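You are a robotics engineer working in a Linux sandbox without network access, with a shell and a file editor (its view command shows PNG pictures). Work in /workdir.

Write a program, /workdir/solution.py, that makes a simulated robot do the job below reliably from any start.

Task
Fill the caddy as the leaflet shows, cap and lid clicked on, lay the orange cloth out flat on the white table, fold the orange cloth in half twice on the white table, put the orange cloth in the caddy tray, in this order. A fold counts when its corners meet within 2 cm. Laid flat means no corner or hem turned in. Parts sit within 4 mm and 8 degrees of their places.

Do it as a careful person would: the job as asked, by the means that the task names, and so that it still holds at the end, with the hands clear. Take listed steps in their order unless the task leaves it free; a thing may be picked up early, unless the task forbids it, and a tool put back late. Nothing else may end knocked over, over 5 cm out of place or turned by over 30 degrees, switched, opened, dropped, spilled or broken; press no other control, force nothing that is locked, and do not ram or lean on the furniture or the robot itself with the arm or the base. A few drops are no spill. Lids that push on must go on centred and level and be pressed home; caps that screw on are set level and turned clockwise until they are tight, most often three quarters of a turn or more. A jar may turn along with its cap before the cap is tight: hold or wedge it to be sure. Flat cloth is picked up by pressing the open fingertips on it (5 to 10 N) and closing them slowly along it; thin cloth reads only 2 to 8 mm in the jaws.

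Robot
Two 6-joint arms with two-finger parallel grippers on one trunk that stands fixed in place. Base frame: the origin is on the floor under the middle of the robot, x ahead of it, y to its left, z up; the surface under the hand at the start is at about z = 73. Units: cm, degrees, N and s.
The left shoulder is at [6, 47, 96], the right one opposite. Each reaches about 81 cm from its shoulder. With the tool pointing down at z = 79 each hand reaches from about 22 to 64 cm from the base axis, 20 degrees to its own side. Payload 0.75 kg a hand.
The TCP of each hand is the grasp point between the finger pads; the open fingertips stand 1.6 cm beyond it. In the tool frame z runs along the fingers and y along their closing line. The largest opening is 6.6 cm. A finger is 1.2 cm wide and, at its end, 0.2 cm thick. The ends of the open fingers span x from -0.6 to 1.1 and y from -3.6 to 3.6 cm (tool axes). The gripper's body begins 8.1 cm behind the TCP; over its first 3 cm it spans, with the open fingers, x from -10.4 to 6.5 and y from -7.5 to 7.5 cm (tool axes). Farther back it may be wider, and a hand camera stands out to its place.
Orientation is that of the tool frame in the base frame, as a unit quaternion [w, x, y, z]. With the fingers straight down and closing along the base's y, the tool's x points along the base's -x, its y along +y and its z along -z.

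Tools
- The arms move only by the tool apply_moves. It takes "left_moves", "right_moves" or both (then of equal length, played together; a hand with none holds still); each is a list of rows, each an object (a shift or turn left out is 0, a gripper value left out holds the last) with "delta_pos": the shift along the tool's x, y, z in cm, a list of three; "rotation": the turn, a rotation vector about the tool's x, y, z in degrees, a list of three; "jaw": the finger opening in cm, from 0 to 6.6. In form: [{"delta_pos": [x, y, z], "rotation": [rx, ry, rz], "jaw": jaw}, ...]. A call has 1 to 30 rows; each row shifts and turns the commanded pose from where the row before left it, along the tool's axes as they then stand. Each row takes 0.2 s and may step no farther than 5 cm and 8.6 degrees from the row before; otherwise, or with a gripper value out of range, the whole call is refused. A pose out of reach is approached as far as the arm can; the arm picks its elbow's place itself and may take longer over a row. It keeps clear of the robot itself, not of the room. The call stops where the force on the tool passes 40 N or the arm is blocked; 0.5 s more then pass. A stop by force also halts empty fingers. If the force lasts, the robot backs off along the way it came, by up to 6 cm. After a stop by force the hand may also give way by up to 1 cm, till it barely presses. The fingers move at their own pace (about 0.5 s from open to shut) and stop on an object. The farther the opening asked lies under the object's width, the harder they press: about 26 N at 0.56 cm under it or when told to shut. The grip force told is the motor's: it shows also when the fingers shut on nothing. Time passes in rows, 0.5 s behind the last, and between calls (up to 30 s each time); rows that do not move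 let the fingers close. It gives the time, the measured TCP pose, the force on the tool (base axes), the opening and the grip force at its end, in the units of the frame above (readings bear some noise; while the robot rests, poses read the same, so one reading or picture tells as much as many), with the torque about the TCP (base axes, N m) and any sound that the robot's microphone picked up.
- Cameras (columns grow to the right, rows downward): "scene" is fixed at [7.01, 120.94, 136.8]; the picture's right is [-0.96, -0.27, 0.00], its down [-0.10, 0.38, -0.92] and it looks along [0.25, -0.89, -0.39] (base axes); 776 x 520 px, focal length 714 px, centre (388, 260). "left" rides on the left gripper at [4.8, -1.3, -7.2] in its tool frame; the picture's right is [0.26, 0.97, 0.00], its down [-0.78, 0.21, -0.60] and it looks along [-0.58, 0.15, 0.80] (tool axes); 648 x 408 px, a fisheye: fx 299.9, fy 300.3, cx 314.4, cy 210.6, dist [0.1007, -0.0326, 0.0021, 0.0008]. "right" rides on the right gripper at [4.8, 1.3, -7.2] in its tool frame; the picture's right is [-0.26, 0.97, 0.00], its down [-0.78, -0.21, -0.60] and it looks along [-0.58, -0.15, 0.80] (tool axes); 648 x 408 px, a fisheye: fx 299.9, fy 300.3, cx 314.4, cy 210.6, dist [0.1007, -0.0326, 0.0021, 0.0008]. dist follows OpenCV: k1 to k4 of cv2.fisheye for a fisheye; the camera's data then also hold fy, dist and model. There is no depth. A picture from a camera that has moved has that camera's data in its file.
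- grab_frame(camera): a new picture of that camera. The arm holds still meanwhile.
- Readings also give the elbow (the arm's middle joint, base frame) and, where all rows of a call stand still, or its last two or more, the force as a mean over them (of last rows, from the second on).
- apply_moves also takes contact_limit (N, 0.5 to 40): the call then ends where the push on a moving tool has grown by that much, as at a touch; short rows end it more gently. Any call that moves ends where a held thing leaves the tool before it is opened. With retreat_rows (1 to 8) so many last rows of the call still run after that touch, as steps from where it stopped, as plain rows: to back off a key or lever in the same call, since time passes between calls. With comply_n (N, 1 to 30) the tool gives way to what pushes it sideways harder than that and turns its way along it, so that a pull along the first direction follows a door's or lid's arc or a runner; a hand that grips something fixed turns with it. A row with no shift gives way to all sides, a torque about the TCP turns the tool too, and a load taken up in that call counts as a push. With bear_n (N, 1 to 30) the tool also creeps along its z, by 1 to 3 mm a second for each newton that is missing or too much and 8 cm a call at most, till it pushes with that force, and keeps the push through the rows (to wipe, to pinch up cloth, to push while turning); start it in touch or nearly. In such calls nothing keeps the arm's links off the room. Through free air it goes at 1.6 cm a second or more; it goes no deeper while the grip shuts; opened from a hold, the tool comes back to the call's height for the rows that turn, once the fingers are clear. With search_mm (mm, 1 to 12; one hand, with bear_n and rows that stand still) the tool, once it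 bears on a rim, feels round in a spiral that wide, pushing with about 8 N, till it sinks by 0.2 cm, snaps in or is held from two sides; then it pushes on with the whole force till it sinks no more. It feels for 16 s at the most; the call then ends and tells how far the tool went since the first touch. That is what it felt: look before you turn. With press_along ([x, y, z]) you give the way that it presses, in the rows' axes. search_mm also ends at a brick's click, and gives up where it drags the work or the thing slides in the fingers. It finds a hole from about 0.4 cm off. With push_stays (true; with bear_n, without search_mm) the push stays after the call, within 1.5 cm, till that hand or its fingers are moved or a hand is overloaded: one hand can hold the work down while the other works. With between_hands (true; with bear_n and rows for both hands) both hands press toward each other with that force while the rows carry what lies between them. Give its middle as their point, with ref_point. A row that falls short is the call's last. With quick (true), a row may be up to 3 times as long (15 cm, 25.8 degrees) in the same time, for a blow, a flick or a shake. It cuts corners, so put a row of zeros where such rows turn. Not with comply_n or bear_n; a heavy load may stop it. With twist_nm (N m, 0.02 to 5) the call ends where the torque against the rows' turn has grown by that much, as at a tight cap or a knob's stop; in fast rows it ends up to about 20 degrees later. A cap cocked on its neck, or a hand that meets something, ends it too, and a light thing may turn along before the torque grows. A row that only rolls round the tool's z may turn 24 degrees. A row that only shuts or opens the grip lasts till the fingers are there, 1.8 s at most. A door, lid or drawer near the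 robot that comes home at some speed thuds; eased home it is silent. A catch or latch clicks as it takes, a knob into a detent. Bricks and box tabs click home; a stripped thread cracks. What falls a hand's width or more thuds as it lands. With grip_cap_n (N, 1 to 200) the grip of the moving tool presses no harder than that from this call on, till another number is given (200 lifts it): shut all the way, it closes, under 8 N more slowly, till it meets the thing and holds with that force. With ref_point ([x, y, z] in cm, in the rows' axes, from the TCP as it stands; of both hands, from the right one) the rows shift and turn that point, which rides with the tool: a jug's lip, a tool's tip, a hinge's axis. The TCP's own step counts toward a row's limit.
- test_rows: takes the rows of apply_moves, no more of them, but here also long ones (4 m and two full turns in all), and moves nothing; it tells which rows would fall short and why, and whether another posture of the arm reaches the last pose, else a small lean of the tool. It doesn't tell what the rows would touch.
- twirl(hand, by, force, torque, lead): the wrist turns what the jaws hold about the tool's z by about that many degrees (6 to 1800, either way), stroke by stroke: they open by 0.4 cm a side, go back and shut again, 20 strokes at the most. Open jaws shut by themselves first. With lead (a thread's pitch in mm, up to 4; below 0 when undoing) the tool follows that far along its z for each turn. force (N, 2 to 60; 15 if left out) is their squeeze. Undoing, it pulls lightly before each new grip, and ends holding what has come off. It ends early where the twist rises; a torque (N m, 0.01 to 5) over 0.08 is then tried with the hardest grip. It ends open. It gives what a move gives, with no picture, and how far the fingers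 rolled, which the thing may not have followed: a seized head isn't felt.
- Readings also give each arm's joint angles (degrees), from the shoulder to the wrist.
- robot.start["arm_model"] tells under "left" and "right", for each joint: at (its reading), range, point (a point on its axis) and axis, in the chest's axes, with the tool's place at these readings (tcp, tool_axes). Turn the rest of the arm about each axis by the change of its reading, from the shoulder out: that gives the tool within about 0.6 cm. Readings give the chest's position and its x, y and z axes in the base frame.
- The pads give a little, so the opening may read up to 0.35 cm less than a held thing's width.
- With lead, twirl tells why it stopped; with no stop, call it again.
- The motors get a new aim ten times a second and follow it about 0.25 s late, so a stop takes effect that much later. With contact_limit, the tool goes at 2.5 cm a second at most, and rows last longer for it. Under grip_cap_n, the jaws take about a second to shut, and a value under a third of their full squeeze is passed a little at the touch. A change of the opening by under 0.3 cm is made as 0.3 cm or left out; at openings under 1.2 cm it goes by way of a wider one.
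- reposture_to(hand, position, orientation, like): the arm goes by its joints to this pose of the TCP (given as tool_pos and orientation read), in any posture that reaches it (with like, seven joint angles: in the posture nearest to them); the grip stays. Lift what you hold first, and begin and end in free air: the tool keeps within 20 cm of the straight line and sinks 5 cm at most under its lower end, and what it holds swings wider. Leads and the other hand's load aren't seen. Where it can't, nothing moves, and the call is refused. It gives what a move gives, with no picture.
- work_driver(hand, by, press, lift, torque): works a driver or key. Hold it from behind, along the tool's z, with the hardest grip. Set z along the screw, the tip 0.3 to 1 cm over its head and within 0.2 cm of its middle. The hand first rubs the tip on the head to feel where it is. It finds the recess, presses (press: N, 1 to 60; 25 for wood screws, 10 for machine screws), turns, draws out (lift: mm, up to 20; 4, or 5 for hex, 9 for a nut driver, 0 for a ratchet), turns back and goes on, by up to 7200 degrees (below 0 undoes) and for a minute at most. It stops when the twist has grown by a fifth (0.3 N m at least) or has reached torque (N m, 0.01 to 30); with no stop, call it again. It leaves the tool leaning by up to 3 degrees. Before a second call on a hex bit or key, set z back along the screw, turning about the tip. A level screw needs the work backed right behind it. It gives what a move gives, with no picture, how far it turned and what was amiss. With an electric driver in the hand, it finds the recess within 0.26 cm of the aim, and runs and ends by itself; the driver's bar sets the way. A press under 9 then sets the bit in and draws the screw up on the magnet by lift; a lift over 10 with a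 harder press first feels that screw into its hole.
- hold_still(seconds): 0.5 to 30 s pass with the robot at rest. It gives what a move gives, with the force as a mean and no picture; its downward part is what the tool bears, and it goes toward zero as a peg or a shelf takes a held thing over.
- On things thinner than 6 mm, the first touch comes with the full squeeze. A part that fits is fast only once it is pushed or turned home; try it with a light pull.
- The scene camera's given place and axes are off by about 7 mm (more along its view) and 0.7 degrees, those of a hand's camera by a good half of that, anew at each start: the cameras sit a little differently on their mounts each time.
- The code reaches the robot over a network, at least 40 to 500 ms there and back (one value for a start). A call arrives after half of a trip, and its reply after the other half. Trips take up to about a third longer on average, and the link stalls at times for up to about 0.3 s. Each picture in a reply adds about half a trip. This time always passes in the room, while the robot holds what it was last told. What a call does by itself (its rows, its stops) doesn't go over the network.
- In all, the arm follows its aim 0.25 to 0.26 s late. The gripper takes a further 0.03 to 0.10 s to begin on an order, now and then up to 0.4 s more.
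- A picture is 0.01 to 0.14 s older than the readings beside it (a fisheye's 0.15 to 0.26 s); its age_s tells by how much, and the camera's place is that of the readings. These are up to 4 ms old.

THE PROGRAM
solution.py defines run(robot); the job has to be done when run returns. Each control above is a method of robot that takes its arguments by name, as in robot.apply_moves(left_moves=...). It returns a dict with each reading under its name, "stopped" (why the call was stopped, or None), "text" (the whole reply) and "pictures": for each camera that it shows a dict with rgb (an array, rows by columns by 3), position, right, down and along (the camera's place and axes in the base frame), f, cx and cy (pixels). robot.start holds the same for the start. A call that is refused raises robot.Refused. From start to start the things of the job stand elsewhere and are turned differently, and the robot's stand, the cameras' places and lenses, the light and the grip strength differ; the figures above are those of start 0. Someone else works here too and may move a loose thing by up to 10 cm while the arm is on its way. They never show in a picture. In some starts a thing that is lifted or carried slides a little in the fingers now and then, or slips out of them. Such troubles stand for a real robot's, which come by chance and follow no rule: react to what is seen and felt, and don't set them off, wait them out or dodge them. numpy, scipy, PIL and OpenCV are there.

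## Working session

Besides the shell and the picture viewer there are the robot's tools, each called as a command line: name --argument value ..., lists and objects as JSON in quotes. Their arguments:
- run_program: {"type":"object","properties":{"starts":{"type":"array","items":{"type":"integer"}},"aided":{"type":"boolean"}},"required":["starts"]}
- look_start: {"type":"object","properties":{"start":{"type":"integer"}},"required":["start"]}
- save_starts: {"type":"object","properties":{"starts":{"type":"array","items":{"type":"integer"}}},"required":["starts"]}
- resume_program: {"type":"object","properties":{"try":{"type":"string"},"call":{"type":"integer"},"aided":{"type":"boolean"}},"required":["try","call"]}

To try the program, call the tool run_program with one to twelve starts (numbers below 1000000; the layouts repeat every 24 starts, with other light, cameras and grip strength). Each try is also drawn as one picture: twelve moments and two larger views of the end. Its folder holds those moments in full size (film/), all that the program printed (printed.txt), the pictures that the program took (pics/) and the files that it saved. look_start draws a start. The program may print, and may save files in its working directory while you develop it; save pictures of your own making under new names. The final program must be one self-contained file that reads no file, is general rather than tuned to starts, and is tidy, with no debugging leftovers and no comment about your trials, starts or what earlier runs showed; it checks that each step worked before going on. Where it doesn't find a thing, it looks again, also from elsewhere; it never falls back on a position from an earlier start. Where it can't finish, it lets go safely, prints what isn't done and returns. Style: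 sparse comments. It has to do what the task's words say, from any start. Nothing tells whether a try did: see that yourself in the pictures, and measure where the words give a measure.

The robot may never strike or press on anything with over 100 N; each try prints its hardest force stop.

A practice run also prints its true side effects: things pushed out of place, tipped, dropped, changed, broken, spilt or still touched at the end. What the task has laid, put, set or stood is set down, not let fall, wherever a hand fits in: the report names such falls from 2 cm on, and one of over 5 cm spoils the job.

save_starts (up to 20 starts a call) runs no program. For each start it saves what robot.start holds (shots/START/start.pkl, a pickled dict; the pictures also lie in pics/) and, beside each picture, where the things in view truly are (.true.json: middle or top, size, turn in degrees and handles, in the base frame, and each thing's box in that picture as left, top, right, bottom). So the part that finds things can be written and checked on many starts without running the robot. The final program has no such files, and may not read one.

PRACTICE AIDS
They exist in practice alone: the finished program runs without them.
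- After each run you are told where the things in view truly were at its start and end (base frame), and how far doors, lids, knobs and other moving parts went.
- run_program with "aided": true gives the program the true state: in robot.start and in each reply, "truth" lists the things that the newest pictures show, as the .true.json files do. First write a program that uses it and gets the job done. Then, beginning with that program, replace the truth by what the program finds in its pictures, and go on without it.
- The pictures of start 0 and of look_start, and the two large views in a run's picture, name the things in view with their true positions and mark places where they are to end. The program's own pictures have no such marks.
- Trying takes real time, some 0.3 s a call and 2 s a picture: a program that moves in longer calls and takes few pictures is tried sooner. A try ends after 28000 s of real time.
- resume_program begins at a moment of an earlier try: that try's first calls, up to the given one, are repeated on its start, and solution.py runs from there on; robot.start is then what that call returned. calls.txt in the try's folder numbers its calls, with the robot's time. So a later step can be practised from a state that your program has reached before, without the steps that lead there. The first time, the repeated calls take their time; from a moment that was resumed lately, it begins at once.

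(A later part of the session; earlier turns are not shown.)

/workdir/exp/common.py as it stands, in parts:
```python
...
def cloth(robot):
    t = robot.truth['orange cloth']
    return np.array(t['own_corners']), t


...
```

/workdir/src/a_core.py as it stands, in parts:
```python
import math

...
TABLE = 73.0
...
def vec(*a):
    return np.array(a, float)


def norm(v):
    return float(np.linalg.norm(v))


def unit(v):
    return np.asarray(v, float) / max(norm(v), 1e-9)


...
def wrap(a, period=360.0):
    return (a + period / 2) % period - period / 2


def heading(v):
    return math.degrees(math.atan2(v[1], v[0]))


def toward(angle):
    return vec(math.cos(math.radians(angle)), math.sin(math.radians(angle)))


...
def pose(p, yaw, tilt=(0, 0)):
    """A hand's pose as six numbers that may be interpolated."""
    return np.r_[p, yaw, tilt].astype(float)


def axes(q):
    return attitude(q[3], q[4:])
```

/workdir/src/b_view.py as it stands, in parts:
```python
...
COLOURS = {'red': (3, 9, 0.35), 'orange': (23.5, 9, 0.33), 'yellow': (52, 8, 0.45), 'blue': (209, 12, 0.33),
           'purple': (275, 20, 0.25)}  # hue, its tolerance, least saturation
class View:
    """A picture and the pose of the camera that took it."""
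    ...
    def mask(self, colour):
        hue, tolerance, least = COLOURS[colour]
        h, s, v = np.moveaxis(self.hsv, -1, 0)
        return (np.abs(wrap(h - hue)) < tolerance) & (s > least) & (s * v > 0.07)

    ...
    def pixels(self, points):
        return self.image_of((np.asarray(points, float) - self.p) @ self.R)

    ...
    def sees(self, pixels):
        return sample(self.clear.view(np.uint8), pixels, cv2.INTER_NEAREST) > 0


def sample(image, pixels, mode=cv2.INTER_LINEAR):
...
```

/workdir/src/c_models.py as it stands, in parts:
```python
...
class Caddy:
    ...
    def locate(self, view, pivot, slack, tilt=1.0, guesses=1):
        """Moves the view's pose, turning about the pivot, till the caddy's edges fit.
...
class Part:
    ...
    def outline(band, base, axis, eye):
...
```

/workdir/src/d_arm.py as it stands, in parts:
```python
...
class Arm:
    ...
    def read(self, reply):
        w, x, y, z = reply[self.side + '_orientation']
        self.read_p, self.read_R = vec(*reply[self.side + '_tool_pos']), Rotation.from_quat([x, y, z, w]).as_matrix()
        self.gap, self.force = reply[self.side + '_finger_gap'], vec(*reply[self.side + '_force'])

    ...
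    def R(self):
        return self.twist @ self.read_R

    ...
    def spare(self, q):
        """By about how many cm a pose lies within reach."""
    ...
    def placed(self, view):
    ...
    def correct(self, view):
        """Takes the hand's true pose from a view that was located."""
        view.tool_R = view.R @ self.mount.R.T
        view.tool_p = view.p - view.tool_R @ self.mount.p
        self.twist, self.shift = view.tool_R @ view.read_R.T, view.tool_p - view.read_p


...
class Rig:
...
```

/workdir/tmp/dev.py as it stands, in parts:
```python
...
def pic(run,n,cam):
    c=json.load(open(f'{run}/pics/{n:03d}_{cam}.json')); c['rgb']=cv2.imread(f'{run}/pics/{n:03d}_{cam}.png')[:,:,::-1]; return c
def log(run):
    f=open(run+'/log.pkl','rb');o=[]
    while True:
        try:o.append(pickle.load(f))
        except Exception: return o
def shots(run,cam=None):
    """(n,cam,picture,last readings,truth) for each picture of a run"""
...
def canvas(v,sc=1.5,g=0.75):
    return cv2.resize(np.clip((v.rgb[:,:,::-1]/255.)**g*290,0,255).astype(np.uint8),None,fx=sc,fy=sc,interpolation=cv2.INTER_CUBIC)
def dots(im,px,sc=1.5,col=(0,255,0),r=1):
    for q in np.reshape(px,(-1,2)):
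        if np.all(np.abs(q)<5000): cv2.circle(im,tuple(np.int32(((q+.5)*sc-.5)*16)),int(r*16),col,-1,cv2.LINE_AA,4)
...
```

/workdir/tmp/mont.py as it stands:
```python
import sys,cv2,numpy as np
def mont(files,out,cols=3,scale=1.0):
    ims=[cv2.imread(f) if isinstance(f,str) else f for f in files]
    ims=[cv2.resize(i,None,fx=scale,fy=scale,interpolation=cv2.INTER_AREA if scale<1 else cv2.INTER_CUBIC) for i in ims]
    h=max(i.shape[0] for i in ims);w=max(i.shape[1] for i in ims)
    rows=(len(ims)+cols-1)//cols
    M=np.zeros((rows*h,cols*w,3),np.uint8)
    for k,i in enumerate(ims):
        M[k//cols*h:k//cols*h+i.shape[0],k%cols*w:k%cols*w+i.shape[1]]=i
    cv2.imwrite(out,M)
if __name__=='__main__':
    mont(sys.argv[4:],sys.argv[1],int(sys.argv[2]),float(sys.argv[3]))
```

View /workdir/tmp/a.png

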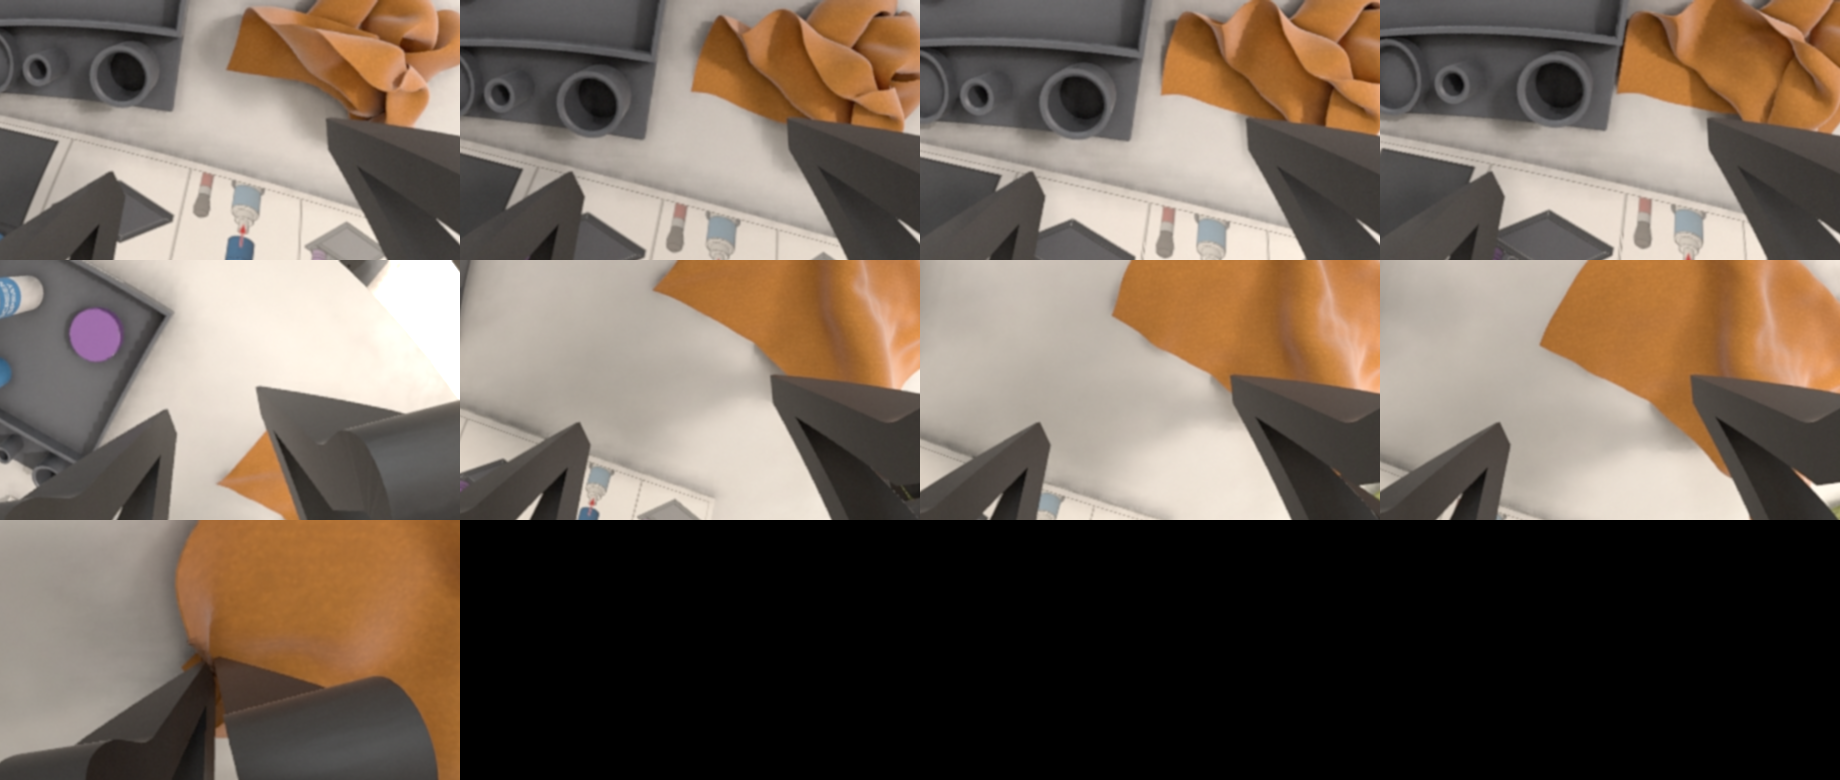

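```bash
cd /workdir && cat > tmp/tim.py <<'E'
exec(open('/workdir/tmp/dev.py').read())
for run in sys.argv[1:]:
    L=log(run); t0=0; w0=0; out=[]; mv=pc=0; npic=0
    for n,name,kw,r,w in L[1:]:
        if name=='grab_frame': pc+=w-w0; npic+=1
        else:
            mv+=w-w0; out.append('%s%.1f/%.0f'%('B' if 'bear_n' in kw else '',r['time']-t0,w-w0)); t0=r['time']
        w0=w
    print(run,'sim',t0,'moves real %.0f'%mv,'pics',npic,'%.0f'%pc)
    if len(sys.argv)<4: print(' '.join(out))
E
python3 tmp/tim.py runs/006_start0 runs/008_start0; python3 tmp/tim.py runs/007_* runs/008_*; nproc; uptime
```

```text
runs/006_start0 sim 59.1 moves real 182 pics 12 27
3.0/4 2.0/2 3.9/5 3.2/3 3.2/4 3.8/5 3.4/5 1.8/3 B2.2/8 B1.0/4 B1.0/4 B1.0/4 B1.0/5 B5.6/18 1.2/4 1.5/6 2.8/15 3.2/22 1.4/9 3.1/16 2.7/10 2.8/10 2.2/8 2.1/6
runs/008_start0 sim 177.4 moves real 805 pics 18 49
2.7/6 2.5/4 3.4/7 3.4/6 1.8/5 3.3/9 1.6/4 1.4/3 4.0/7 1.8/5 4.4/11 1.5/4 1.6/3 3.4/6 1.6/5 3.2/9 1.5/3 1.4/4 2.2/5 3.0/7 1.8/3 B10.0/54 1.2/8 4.2/25 4.2/26 2.4/15 2.2/12 1.8/9 B7.4/52 1.0/8 2.4/15 1.4/10 1.4/9 1.4/9 1.4/8 1.4/9 1.4/8 3.8/29 1.4/11 1.4/8 2.5/4 1.8/4 2.6/5 1.8/5 B9.6/86 1.0/10 1.6/11 2.6/15 2.0/11 1.7/10 B5.2/32 1.1/8 1.6/9 1.8/9 B4.4/25 1.0/7 1.6/7 1.8/7 B4.6/22 1.0/5 2.6/10 1.4/4 1.4/5 1.5/6 1.4/5 1.4/6 1.4/4 4.7/16 1.4/5 1.4/4 2.4/4 1.8/4
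runs/007_start0 sim 62.8 moves real 153 pics 9 27
runs/007_start16 sim 85.9 moves real 338 pics 9 24
runs/007_start19 sim 100.3 moves real 461 pics 9 24
runs/007_start3 sim 90.6 moves real 486 pics 9 28
runs/007_start7 sim 104.0 moves real 375 pics 9 33
runs/007_start9 sim 94.9 moves real 437 pics 9 31
runs/008_start0 sim 177.4 moves real 805 pics 18 49
runs/008_start1 sim 136.3 moves real 712 pics 17 51
runs/008_start17 sim 181.8 moves real 849 pics 16 57
runs/008_start9 sim 102.2 moves real 483 pics 5 15
2
 01:04:07 up  2:49,  0 users,  load average: 0.00, 0.00, 0.00
```

```bash
cd /workdir
cat >> tmp/dev.py <<'E'
def views_of(run, cams=('left','right'), aided_cal=True):
    """views of a run with the calibration redone from the true caddy"""
    class R0: pass
    L=log(run); rb=R0(); rb.start=L[0][3]; rig=Rig(rb); out=[]; done=set()
    for n,cam,p,r,T in shots(run):
        if cam not in cams: continue
        arm=getattr(rig,cam); arm.read(r); v=arm.placed(View(p)); v.n=n; v.cam=cam; v.T=T
        if cam not in done and 'caddy tray' in T and (cam=='right' or n>0):
            t=T['caddy tray']; cad=Caddy(t['top'][:2],t['yaw']+90); b=v.R,v.p
            if cad.locate(v,v.tool_p,1.0,3.5,8)[0]>0.45: arm.correct(v); arm.shift*=0; done.add(cam)
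            else: v.R,v.p=b
        out.append(v)
    return out
def plan_pic(v,x=(18,72),y=(-35,45),cell=0.2):
    g=np.stack(np.meshgrid(np.arange(x[1],x[0],-cell),np.arange(y[1],y[0],-cell),indexing='ij'),-1)
    px=v.pixels(np.dstack([g,np.full(g.shape[:2],73.2)]))
    im=sample(v.rgb/v.white*210,px)*(0.3+0.7*v.sees(px))[...,None]
    return np.ascontiguousarray(np.clip(im,0,255).astype(np.uint8)[:,:,::-1]), lambda p:np.stack([(y[1]-np.asarray(p)[...,1])/cell,(x[1]-np.asarray(p)[...,0])/cell],-1)
E
python3 - <<'E'
exec(open('/workdir/tmp/dev.py').read())
ims=[]
for run in ('runs/008_start0','runs/008_start17','runs/008_start1','runs/007_start3','runs/007_start9','runs/007_start16'):
    for v in views_of(run):
        if v.tool_p[2]>101 and v.n>12:
            im,f=plan_pic(v)
            if 'orange cloth' in v.T: dots(im,f(v.T['orange cloth']['own_corners']),1,(255,0,0),2.5)
            cv2.putText(im,f'{run[5:]} {v.n}{v.cam[0]}',(5,15),0,.5,(0,0,255),1); ims.append(im)
print(len(ims)); mont(ims[:16],'tmp/a.png',4,1.15)
E
```

```text
16
```

View /workdir/tmp/a.png

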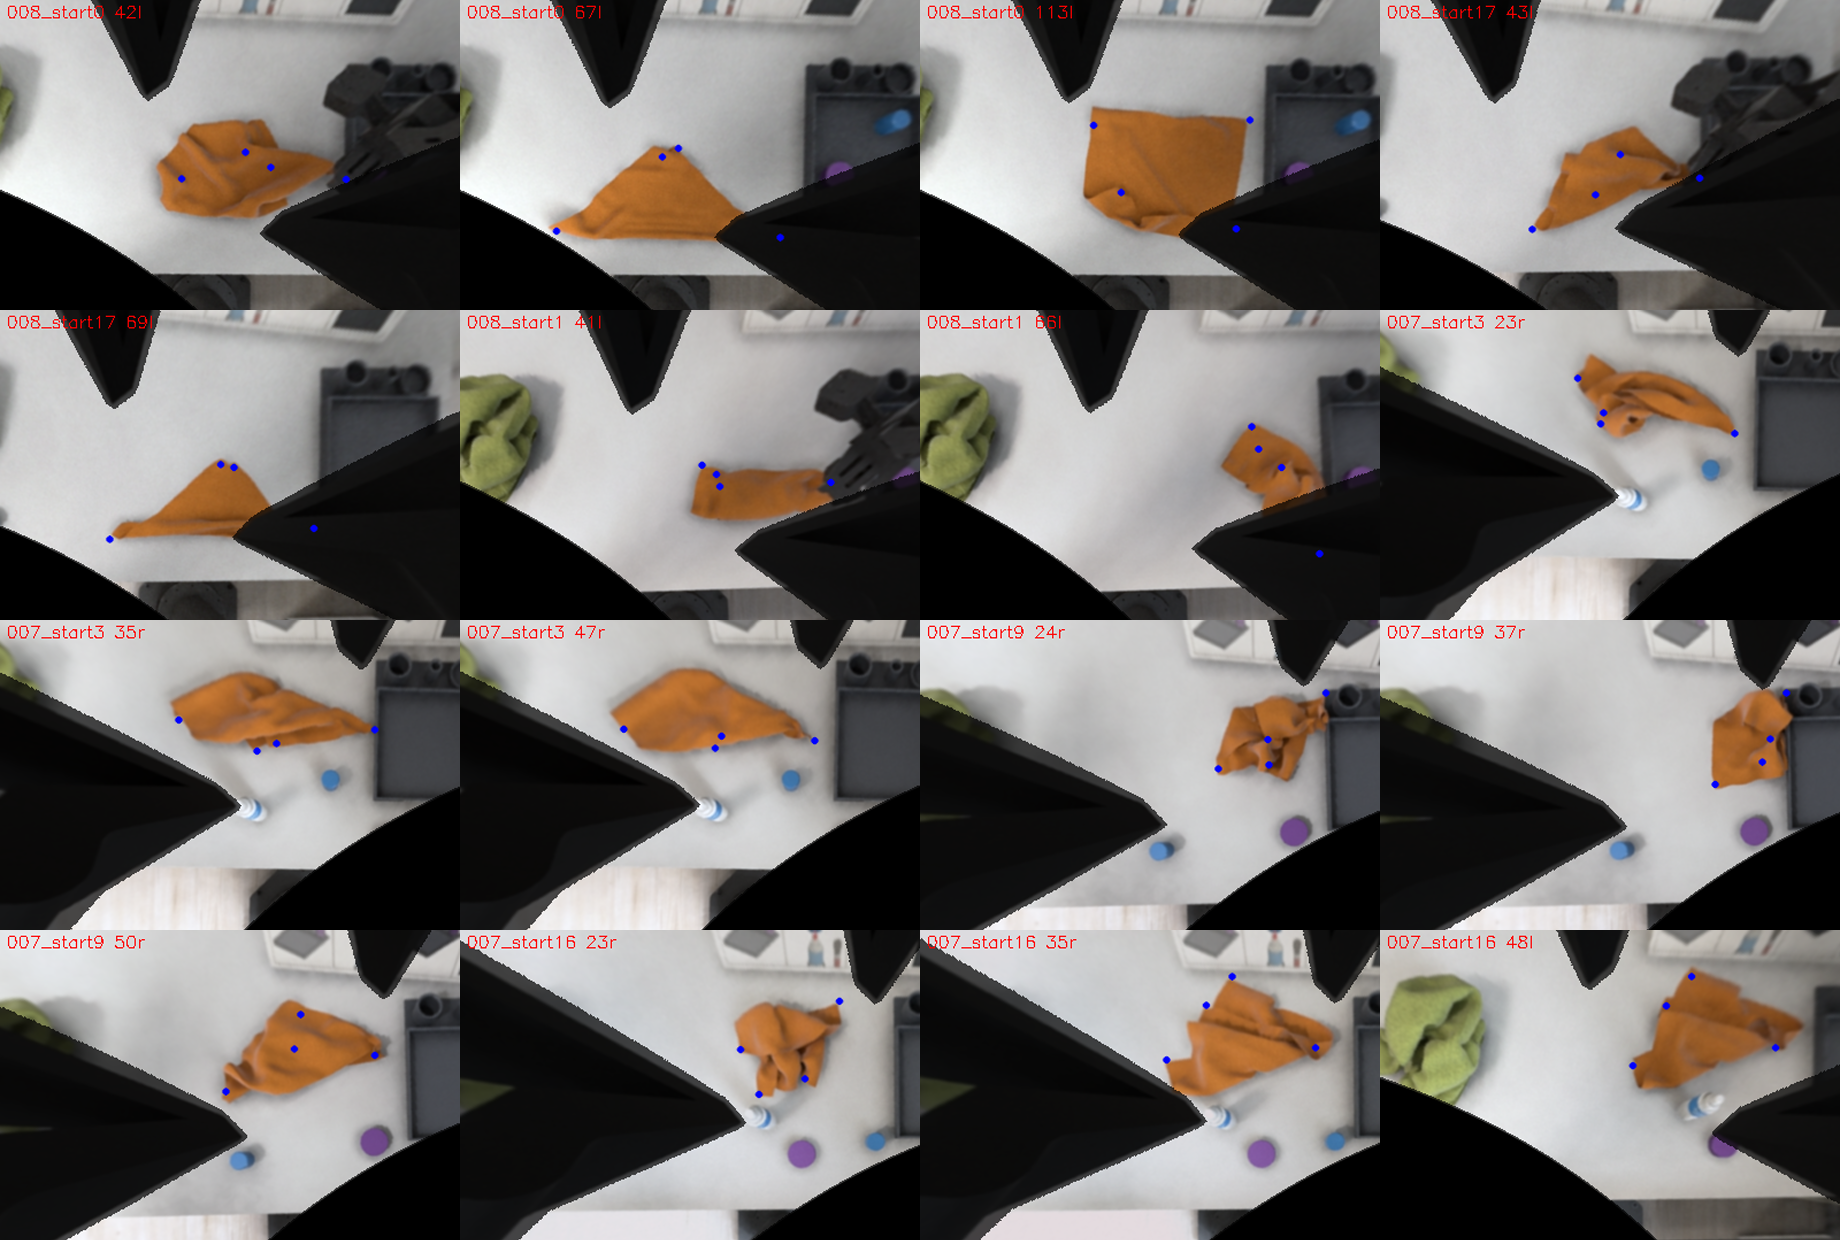

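```bash
cd /workdir && cat > tmp/vp.py <<'E'
exec(open('/workdir/tmp/dev.py').read())
class R0: pass
L=log('runs/008_start17'); rb=R0(); rb.start=L[0][3]; rig=Rig(rb); arm=rig.left
v=View(pic('runs/008_start17',0,'left')); arm.mount.share=1; v=arm.placed(v)
v.clear=cv2.erode(v.clear.view(np.uint8),np.ones((13,13),np.uint8))>0
G=np.array([(x,y,73) for x in np.arange(26,59,2) for y in np.arange(-18,22.1,2)])
w=np.where((np.abs(G[:,1])<16.5),1,0.4)
res=[]
for x in (26,30,34,38,42):
 for y in (13,17,21):
  for z in (106,110,114,118):
   for yaw in range(-130,41,10):
    for lean in (-20,-15,-10,-5,0,5,10,15):
     q=pose((x,y,z),yaw,lean*toward(yaw)); R=axes(q)
     v.p,v.R=q[:3]+R@arm.mount.p,R@arm.mount.R
     s=(v.sees(v.pixels(G))*w).sum()/w.sum()
     if s>0.8 and arm.spare(q)>1.5: res.append((round(s,3),x,y,z,yaw,lean,round(arm.spare(q),1),round(float(np.degrees(np.arctan2(norm(v.p[:2]-(42,0)),v.p[2]-73))))))
res.sort(reverse=True)
for r in res[:12]: print(r)
print()
for r in [r for r in res if r[3]<=110][:8]: print(r)
E
python3 tmp/vp.py
```

```text
(np.float64(0.989), 26, 21, 118, -70, 10, 7.3, 32)
(np.float64(0.986), 30, 21, 118, -80, 5, 4.9, 30)
(np.float64(0.985), 30, 21, 118, -80, 10, 6.6, 31)
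(np.float64(0.984), 34, 21, 118, -90, 5, 3.9, 28)
(np.float64(0.984), 34, 21, 118, -90, 0, 2.4, 28)
(np.float64(0.981), 42, 21, 114, -100, 5, 2.8, 29)
(np.float64(0.981), 38, 21, 118, -100, 5, 2.2, 27)
(np.float64(0.98), 26, 21, 118, -70, 5, 5.5, 32)
(np.float64(0.98), 26, 17, 118, -70, 5, 5.1, 29)
(np.float64(0.979), 30, 21, 114, -80, 10, 9.4, 33)
(np.float64(0.978), 26, 17, 118, -70, 10, 7.1, 30)
(np.float64(0.977), 34, 21, 118, -90, 10, 5.5, 29)

(np.float64(0.965), 30, 21, 110, -70, -20, 2.1, 30)
(np.float64(0.961), 30, 21, 110, -80, 10, 12.0, 35)
(np.float64(0.96), 38, 21, 110, -90, 5, 8.0, 32)
(np.float64(0.958), 26, 21, 110, -70, 15, 13.3, 38)
(np.float64(0.956), 42, 21, 110, -100, 5, 5.3, 31)
(np.float64(0.956), 42, 21, 110, -100, 0, 4.7, 30)
(np.float64(0.956), 42, 17, 110, -100, 0, 2.7, 26)
(np.float64(0.956), 38, 21, 110, -90, 10, 9.0, 32)
```

```bash
cd /workdir && python3 - <<'E'
exec(open('/workdir/tmp/dev.py').read())
ims=[]
for s in (0,12,23,20):
    v=View(pic(f'shots/{s}',0,'scene')); im=canvas(v,1.2,0.6)
    for x,z,col in ((18,73,(0,0,255)),(18,83,(0,255,0)),(21,83,(255,255,0)),(24.8,73,(255,0,0))):
        dots(im,v.pixels([(x,y,z) for y in np.arange(-60,61,3)]),1.2,col,1.3)
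    ims.append(im)
mont(ims,'tmp/a.png',2,0.9)
E
```

```text
(no output)
```

View /workdir/tmp/a.png

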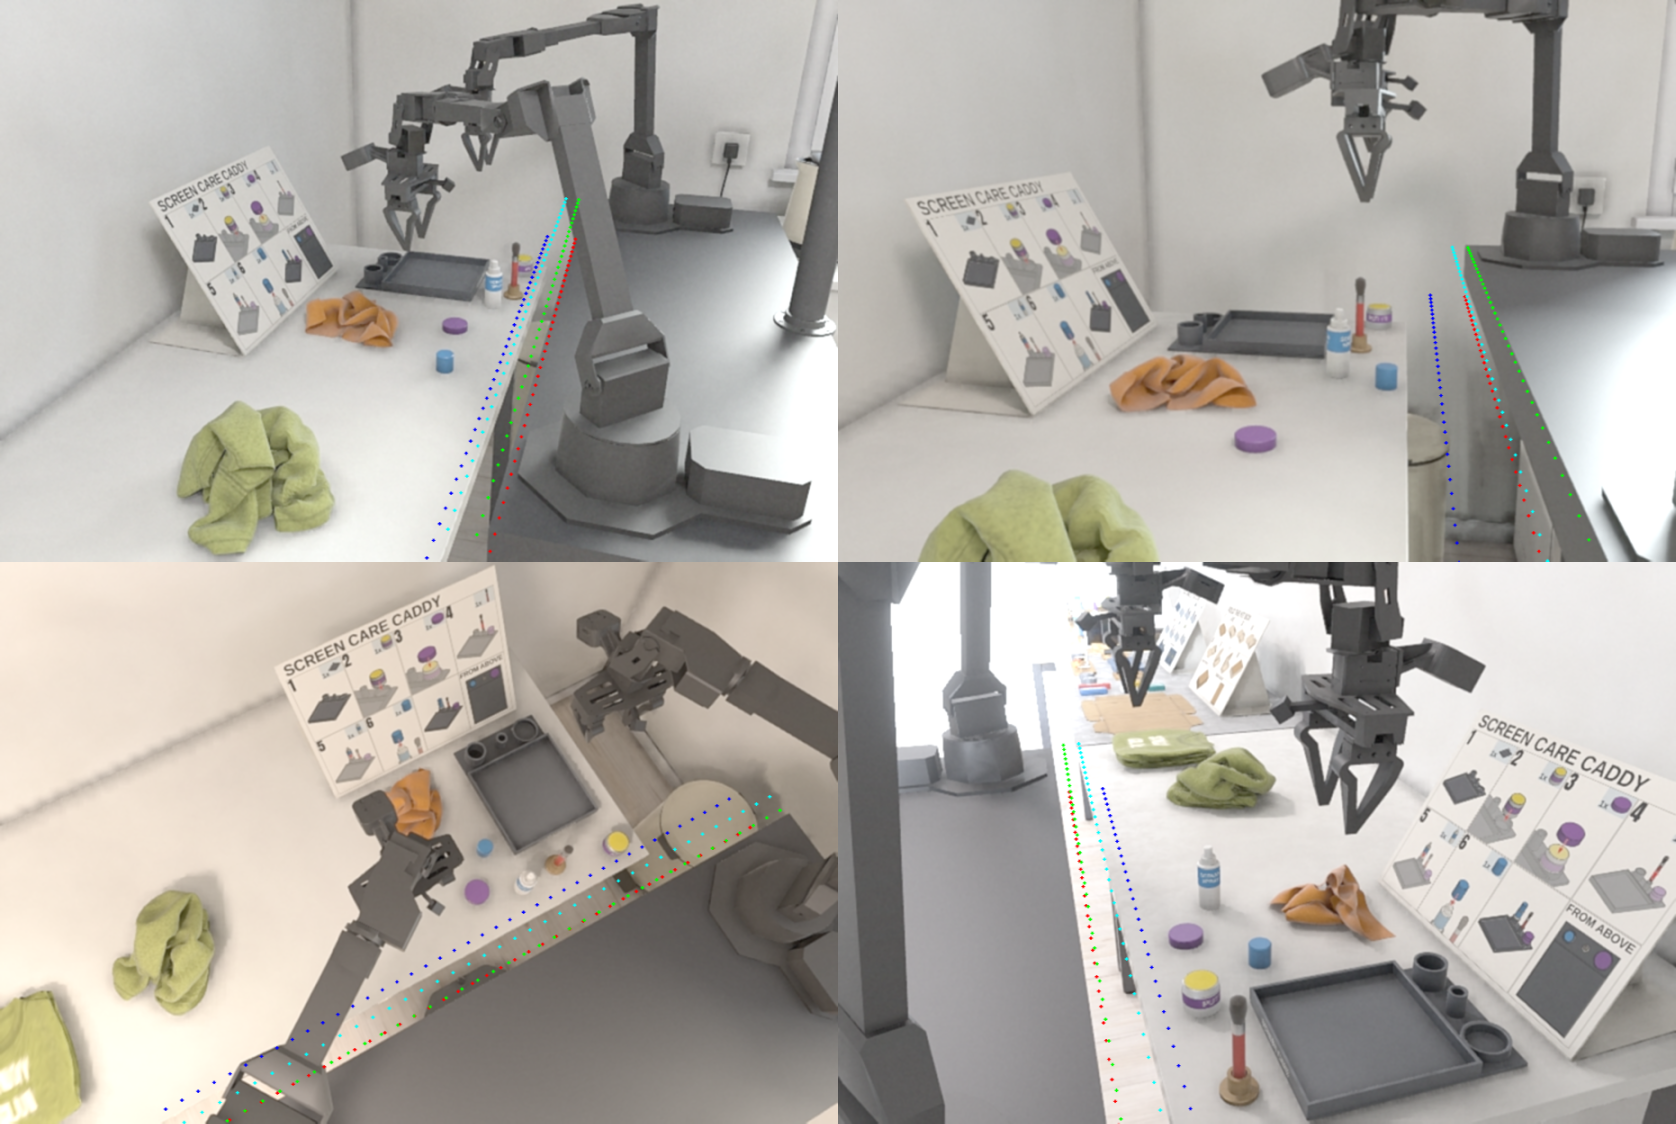

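```bash
cd /workdir && cat > src/f_sheet.py <<'E'


# ---------------------------------------------------------------- the cloth as seen from above

SIDE = 28.0


def across(v):
    return vec(-v[1], v[0])


def angle_between(a, b):
    return abs(wrap(heading(a) - heading(b)))


def line_through(points):
    middle = points.mean(0)
    along = np.linalg.svd(points - middle, full_matrices=False)[2][0]
    return middle, along * np.sign(along @ (points[-1] - points[0]))


class Corner:
    """A convex corner of an outline. Its sides lead ahead and back along the outline and stay straight for runs."""

    def __init__(self, outline, index):
        self.index, self.sides, self.runs, middles = index, [], [], []
        for way in (1, -1):
            points = outline[(index + way * np.arange(len(outline) // 2)) % len(outline)]
            end = 14
            for _ in range(4):
                middle, along = line_through(points[3:min(max(end - 3, 14), 40)])
                end = 3 + int(np.argmax(np.r_[np.abs((points[3:] - middle) @ across(along)) > 0.7, True]))
            middles.append(middle)
            self.sides.append(along)
            self.runs.append(norm(points[end - 1] - points[0]))
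        self.angle = angle_between(*self.sides)
        self.p = outline[index]
        meet = middles[0] + self.sides[0] * np.linalg.lstsq(np.column_stack(self.sides), middles[1] - middles[0], None)[0][0]
        self.blunt = norm(meet - self.p)
        if self.blunt < 1.2:
            self.p = meet
        self.trueness = math.exp(-((self.angle - 88) / 18) ** 2 - (self.blunt / 1.2) ** 2) * min(1, min(self.runs) / 6)


class Sheet:
    """The cloth's outline. Each later group of views overrides the earlier ones where it sees."""
    CELL, STEP, LOW = 0.2, 0.25, vec(18, -62)

    def __init__(self, *groups, level=TABLE + 0.15):
        grid = self.LOW + self.CELL * np.moveaxis(np.indices((290, 580)), 0, -1)
        points = np.dstack([grid, np.full(grid.shape[:2], level)])
        shown = np.full(grid.shape[:2], np.nan, np.float32)
        for views in groups:
            least = np.fmin.reduce([self.cloth_in(view, points) for view in views])
            shown = np.where(np.isnan(least), shown, least)
        self.unseen = np.isnan(shown)
        labels, n = ndimage.label(cv2.morphologyEx((shown > 0.42).view(np.uint8), cv2.MORPH_OPEN, np.ones((3, 3), np.uint8)))
        sizes = np.bincount(labels.ravel(), minlength=2)[1:]
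        self.found = sizes.max() * self.CELL ** 2 > 12
        if not self.found:
            return
        self.mask = ndimage.binary_fill_holes(labels == 1 + sizes.argmax())
        self.mask |= (shown > 0.42) & ndimage.binary_dilation(self.mask, iterations=3)
        self.area = self.mask.sum() * self.CELL ** 2
        self.middle = grid[self.mask].mean(0)
        self.inside = np.float32(self.CELL * np.where(self.mask, ndimage.distance_transform_edt(self.mask) - 0.5,
                                                      0.5 - ndimage.distance_transform_edt(~self.mask)))
        contours = cv2.findContours(self.mask.view(np.uint8), cv2.RETR_EXTERNAL, cv2.CHAIN_APPROX_NONE)[0]
        ring = self.LOW + self.CELL * ndimage.gaussian_filter1d(max(contours, key=len)[:, 0, ::-1] * 1.0, 1, 0, mode='wrap')
        if cv2.contourArea(np.float32(ring), True) < 0:
            ring = ring[::-1]
        ring = np.vstack([ring, ring[:1]])
        along = np.r_[0, np.cumsum(np.linalg.norm(np.diff(ring, axis=0), axis=1))]
        self.outline = np.column_stack([np.interp(np.arange(0, along[-1], self.STEP), along, c) for c in ring.T])
        ahead, back = np.roll(self.outline, -9, 0) - self.outline, self.outline - np.roll(self.outline, 9, 0)
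        bend = wrap(np.degrees(np.arctan2(ahead[:, 1], ahead[:, 0]) - np.arctan2(back[:, 1], back[:, 0])))
        peaks = (bend > 28) & (bend == ndimage.maximum_filter1d(bend, 15, mode='wrap'))
        self.corners = [Corner(self.outline, k) for k in np.flatnonzero(peaks)]

    @staticmethod
    def cloth_in(view, points):
        """How orange each point looks; not a number where something dark or the picture's edge hides it."""
        hue, saturation, value = np.moveaxis(view.hsv, -1, 0)
        orange = saturation * np.clip(2 - np.abs(wrap(hue - COLOURS['orange'][0])) / 9, 0, 1)
        dark = cv2.dilate(((value < 0.42) & (saturation < 0.3)).view(np.uint8), np.ones((5, 5), np.uint8)) > 0
        px = view.pixels(points)
        hidden = (sample(dark.view(np.uint8), px, cv2.INTER_NEAREST) > 0) | ~view.sees(px)
        return np.where(hidden, np.nan, sample(np.float32(orange), px))

    def depth(self, points):
        """How far points lie inside the outline."""
        return sample(self.inside, ((np.asarray(points) - self.LOW) / self.CELL)[..., ::-1])

    def between(self, a, b):
        """The outline from one corner ahead to another."""
        return np.roll(self.outline, -a.index, 0)[:(b.index - a.index) % len(self.outline) + 1]

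    def corner_near(self, p, within):
        near = [c for c in self.corners if norm(c.p - p) < within]
        return min(near, key=lambda c: norm(c.p - p) + abs(c.angle - 88) / 30, default=None)

    def quad(self):
        """The four corners that span most of the cloth, anticlockwise, and how far the outline strays from them."""
        if len(self.corners) < 4:
            return None, 99.0
        best = max(itertools.combinations(self.corners, 4), key=lambda cs: cv2.contourArea(np.float32([c.p for c in cs])))
        stray = max(np.abs((self.between(a, b) - a.p) @ across(unit(b.p - a.p))).max()
                    for a, b in zip(best, best[1:] + best[:1]))
        return np.array([c.p for c in best]), stray
E
sed -i 's/^import math$/import itertools\nimport math/' src/a_core.py
cat > tmp/sh.py <<'E'
exec(open('/workdir/tmp/dev.py').read())
import time
ims=[]
for run in ('runs/008_start0','runs/008_start17','runs/007_start3','runs/007_start9','runs/007_start16'):
    for v in views_of(run):
        if v.tool_p[2]>101 and v.n>12:
            t=time.time(); S=Sheet([v]); t=time.time()-t
            im,f=plan_pic(v,(22,64),(-30,30),0.13)
            dots(im,f(S.outline),1,(0,255,0),0.6)
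            for c in S.corners:
                for s,r in zip(c.sides,c.runs): cv2.line(im,tuple(np.int32(f(c.p))),tuple(np.int32(f(c.p+s*r))),(255,0,255),1)
                cv2.putText(im,'%d %.1f'%(c.angle,c.trueness),tuple(np.int32(f(c.p))),0,.4,(0,0,0),1)
            dots(im,f(v.T['orange cloth']['own_corners']),1,(255,0,0),2.5)
            cv2.putText(im,f'{run[5:]} {v.n}{v.cam[0]} {S.area/784:.2f} {t:.2f}s',(5,15),0,.5,(0,0,255),1); ims.append(im)
mont(ims[:12],'tmp/a.png',4,1.0)
E
python3 tmp/sh.py
```

```text
(no output)
```

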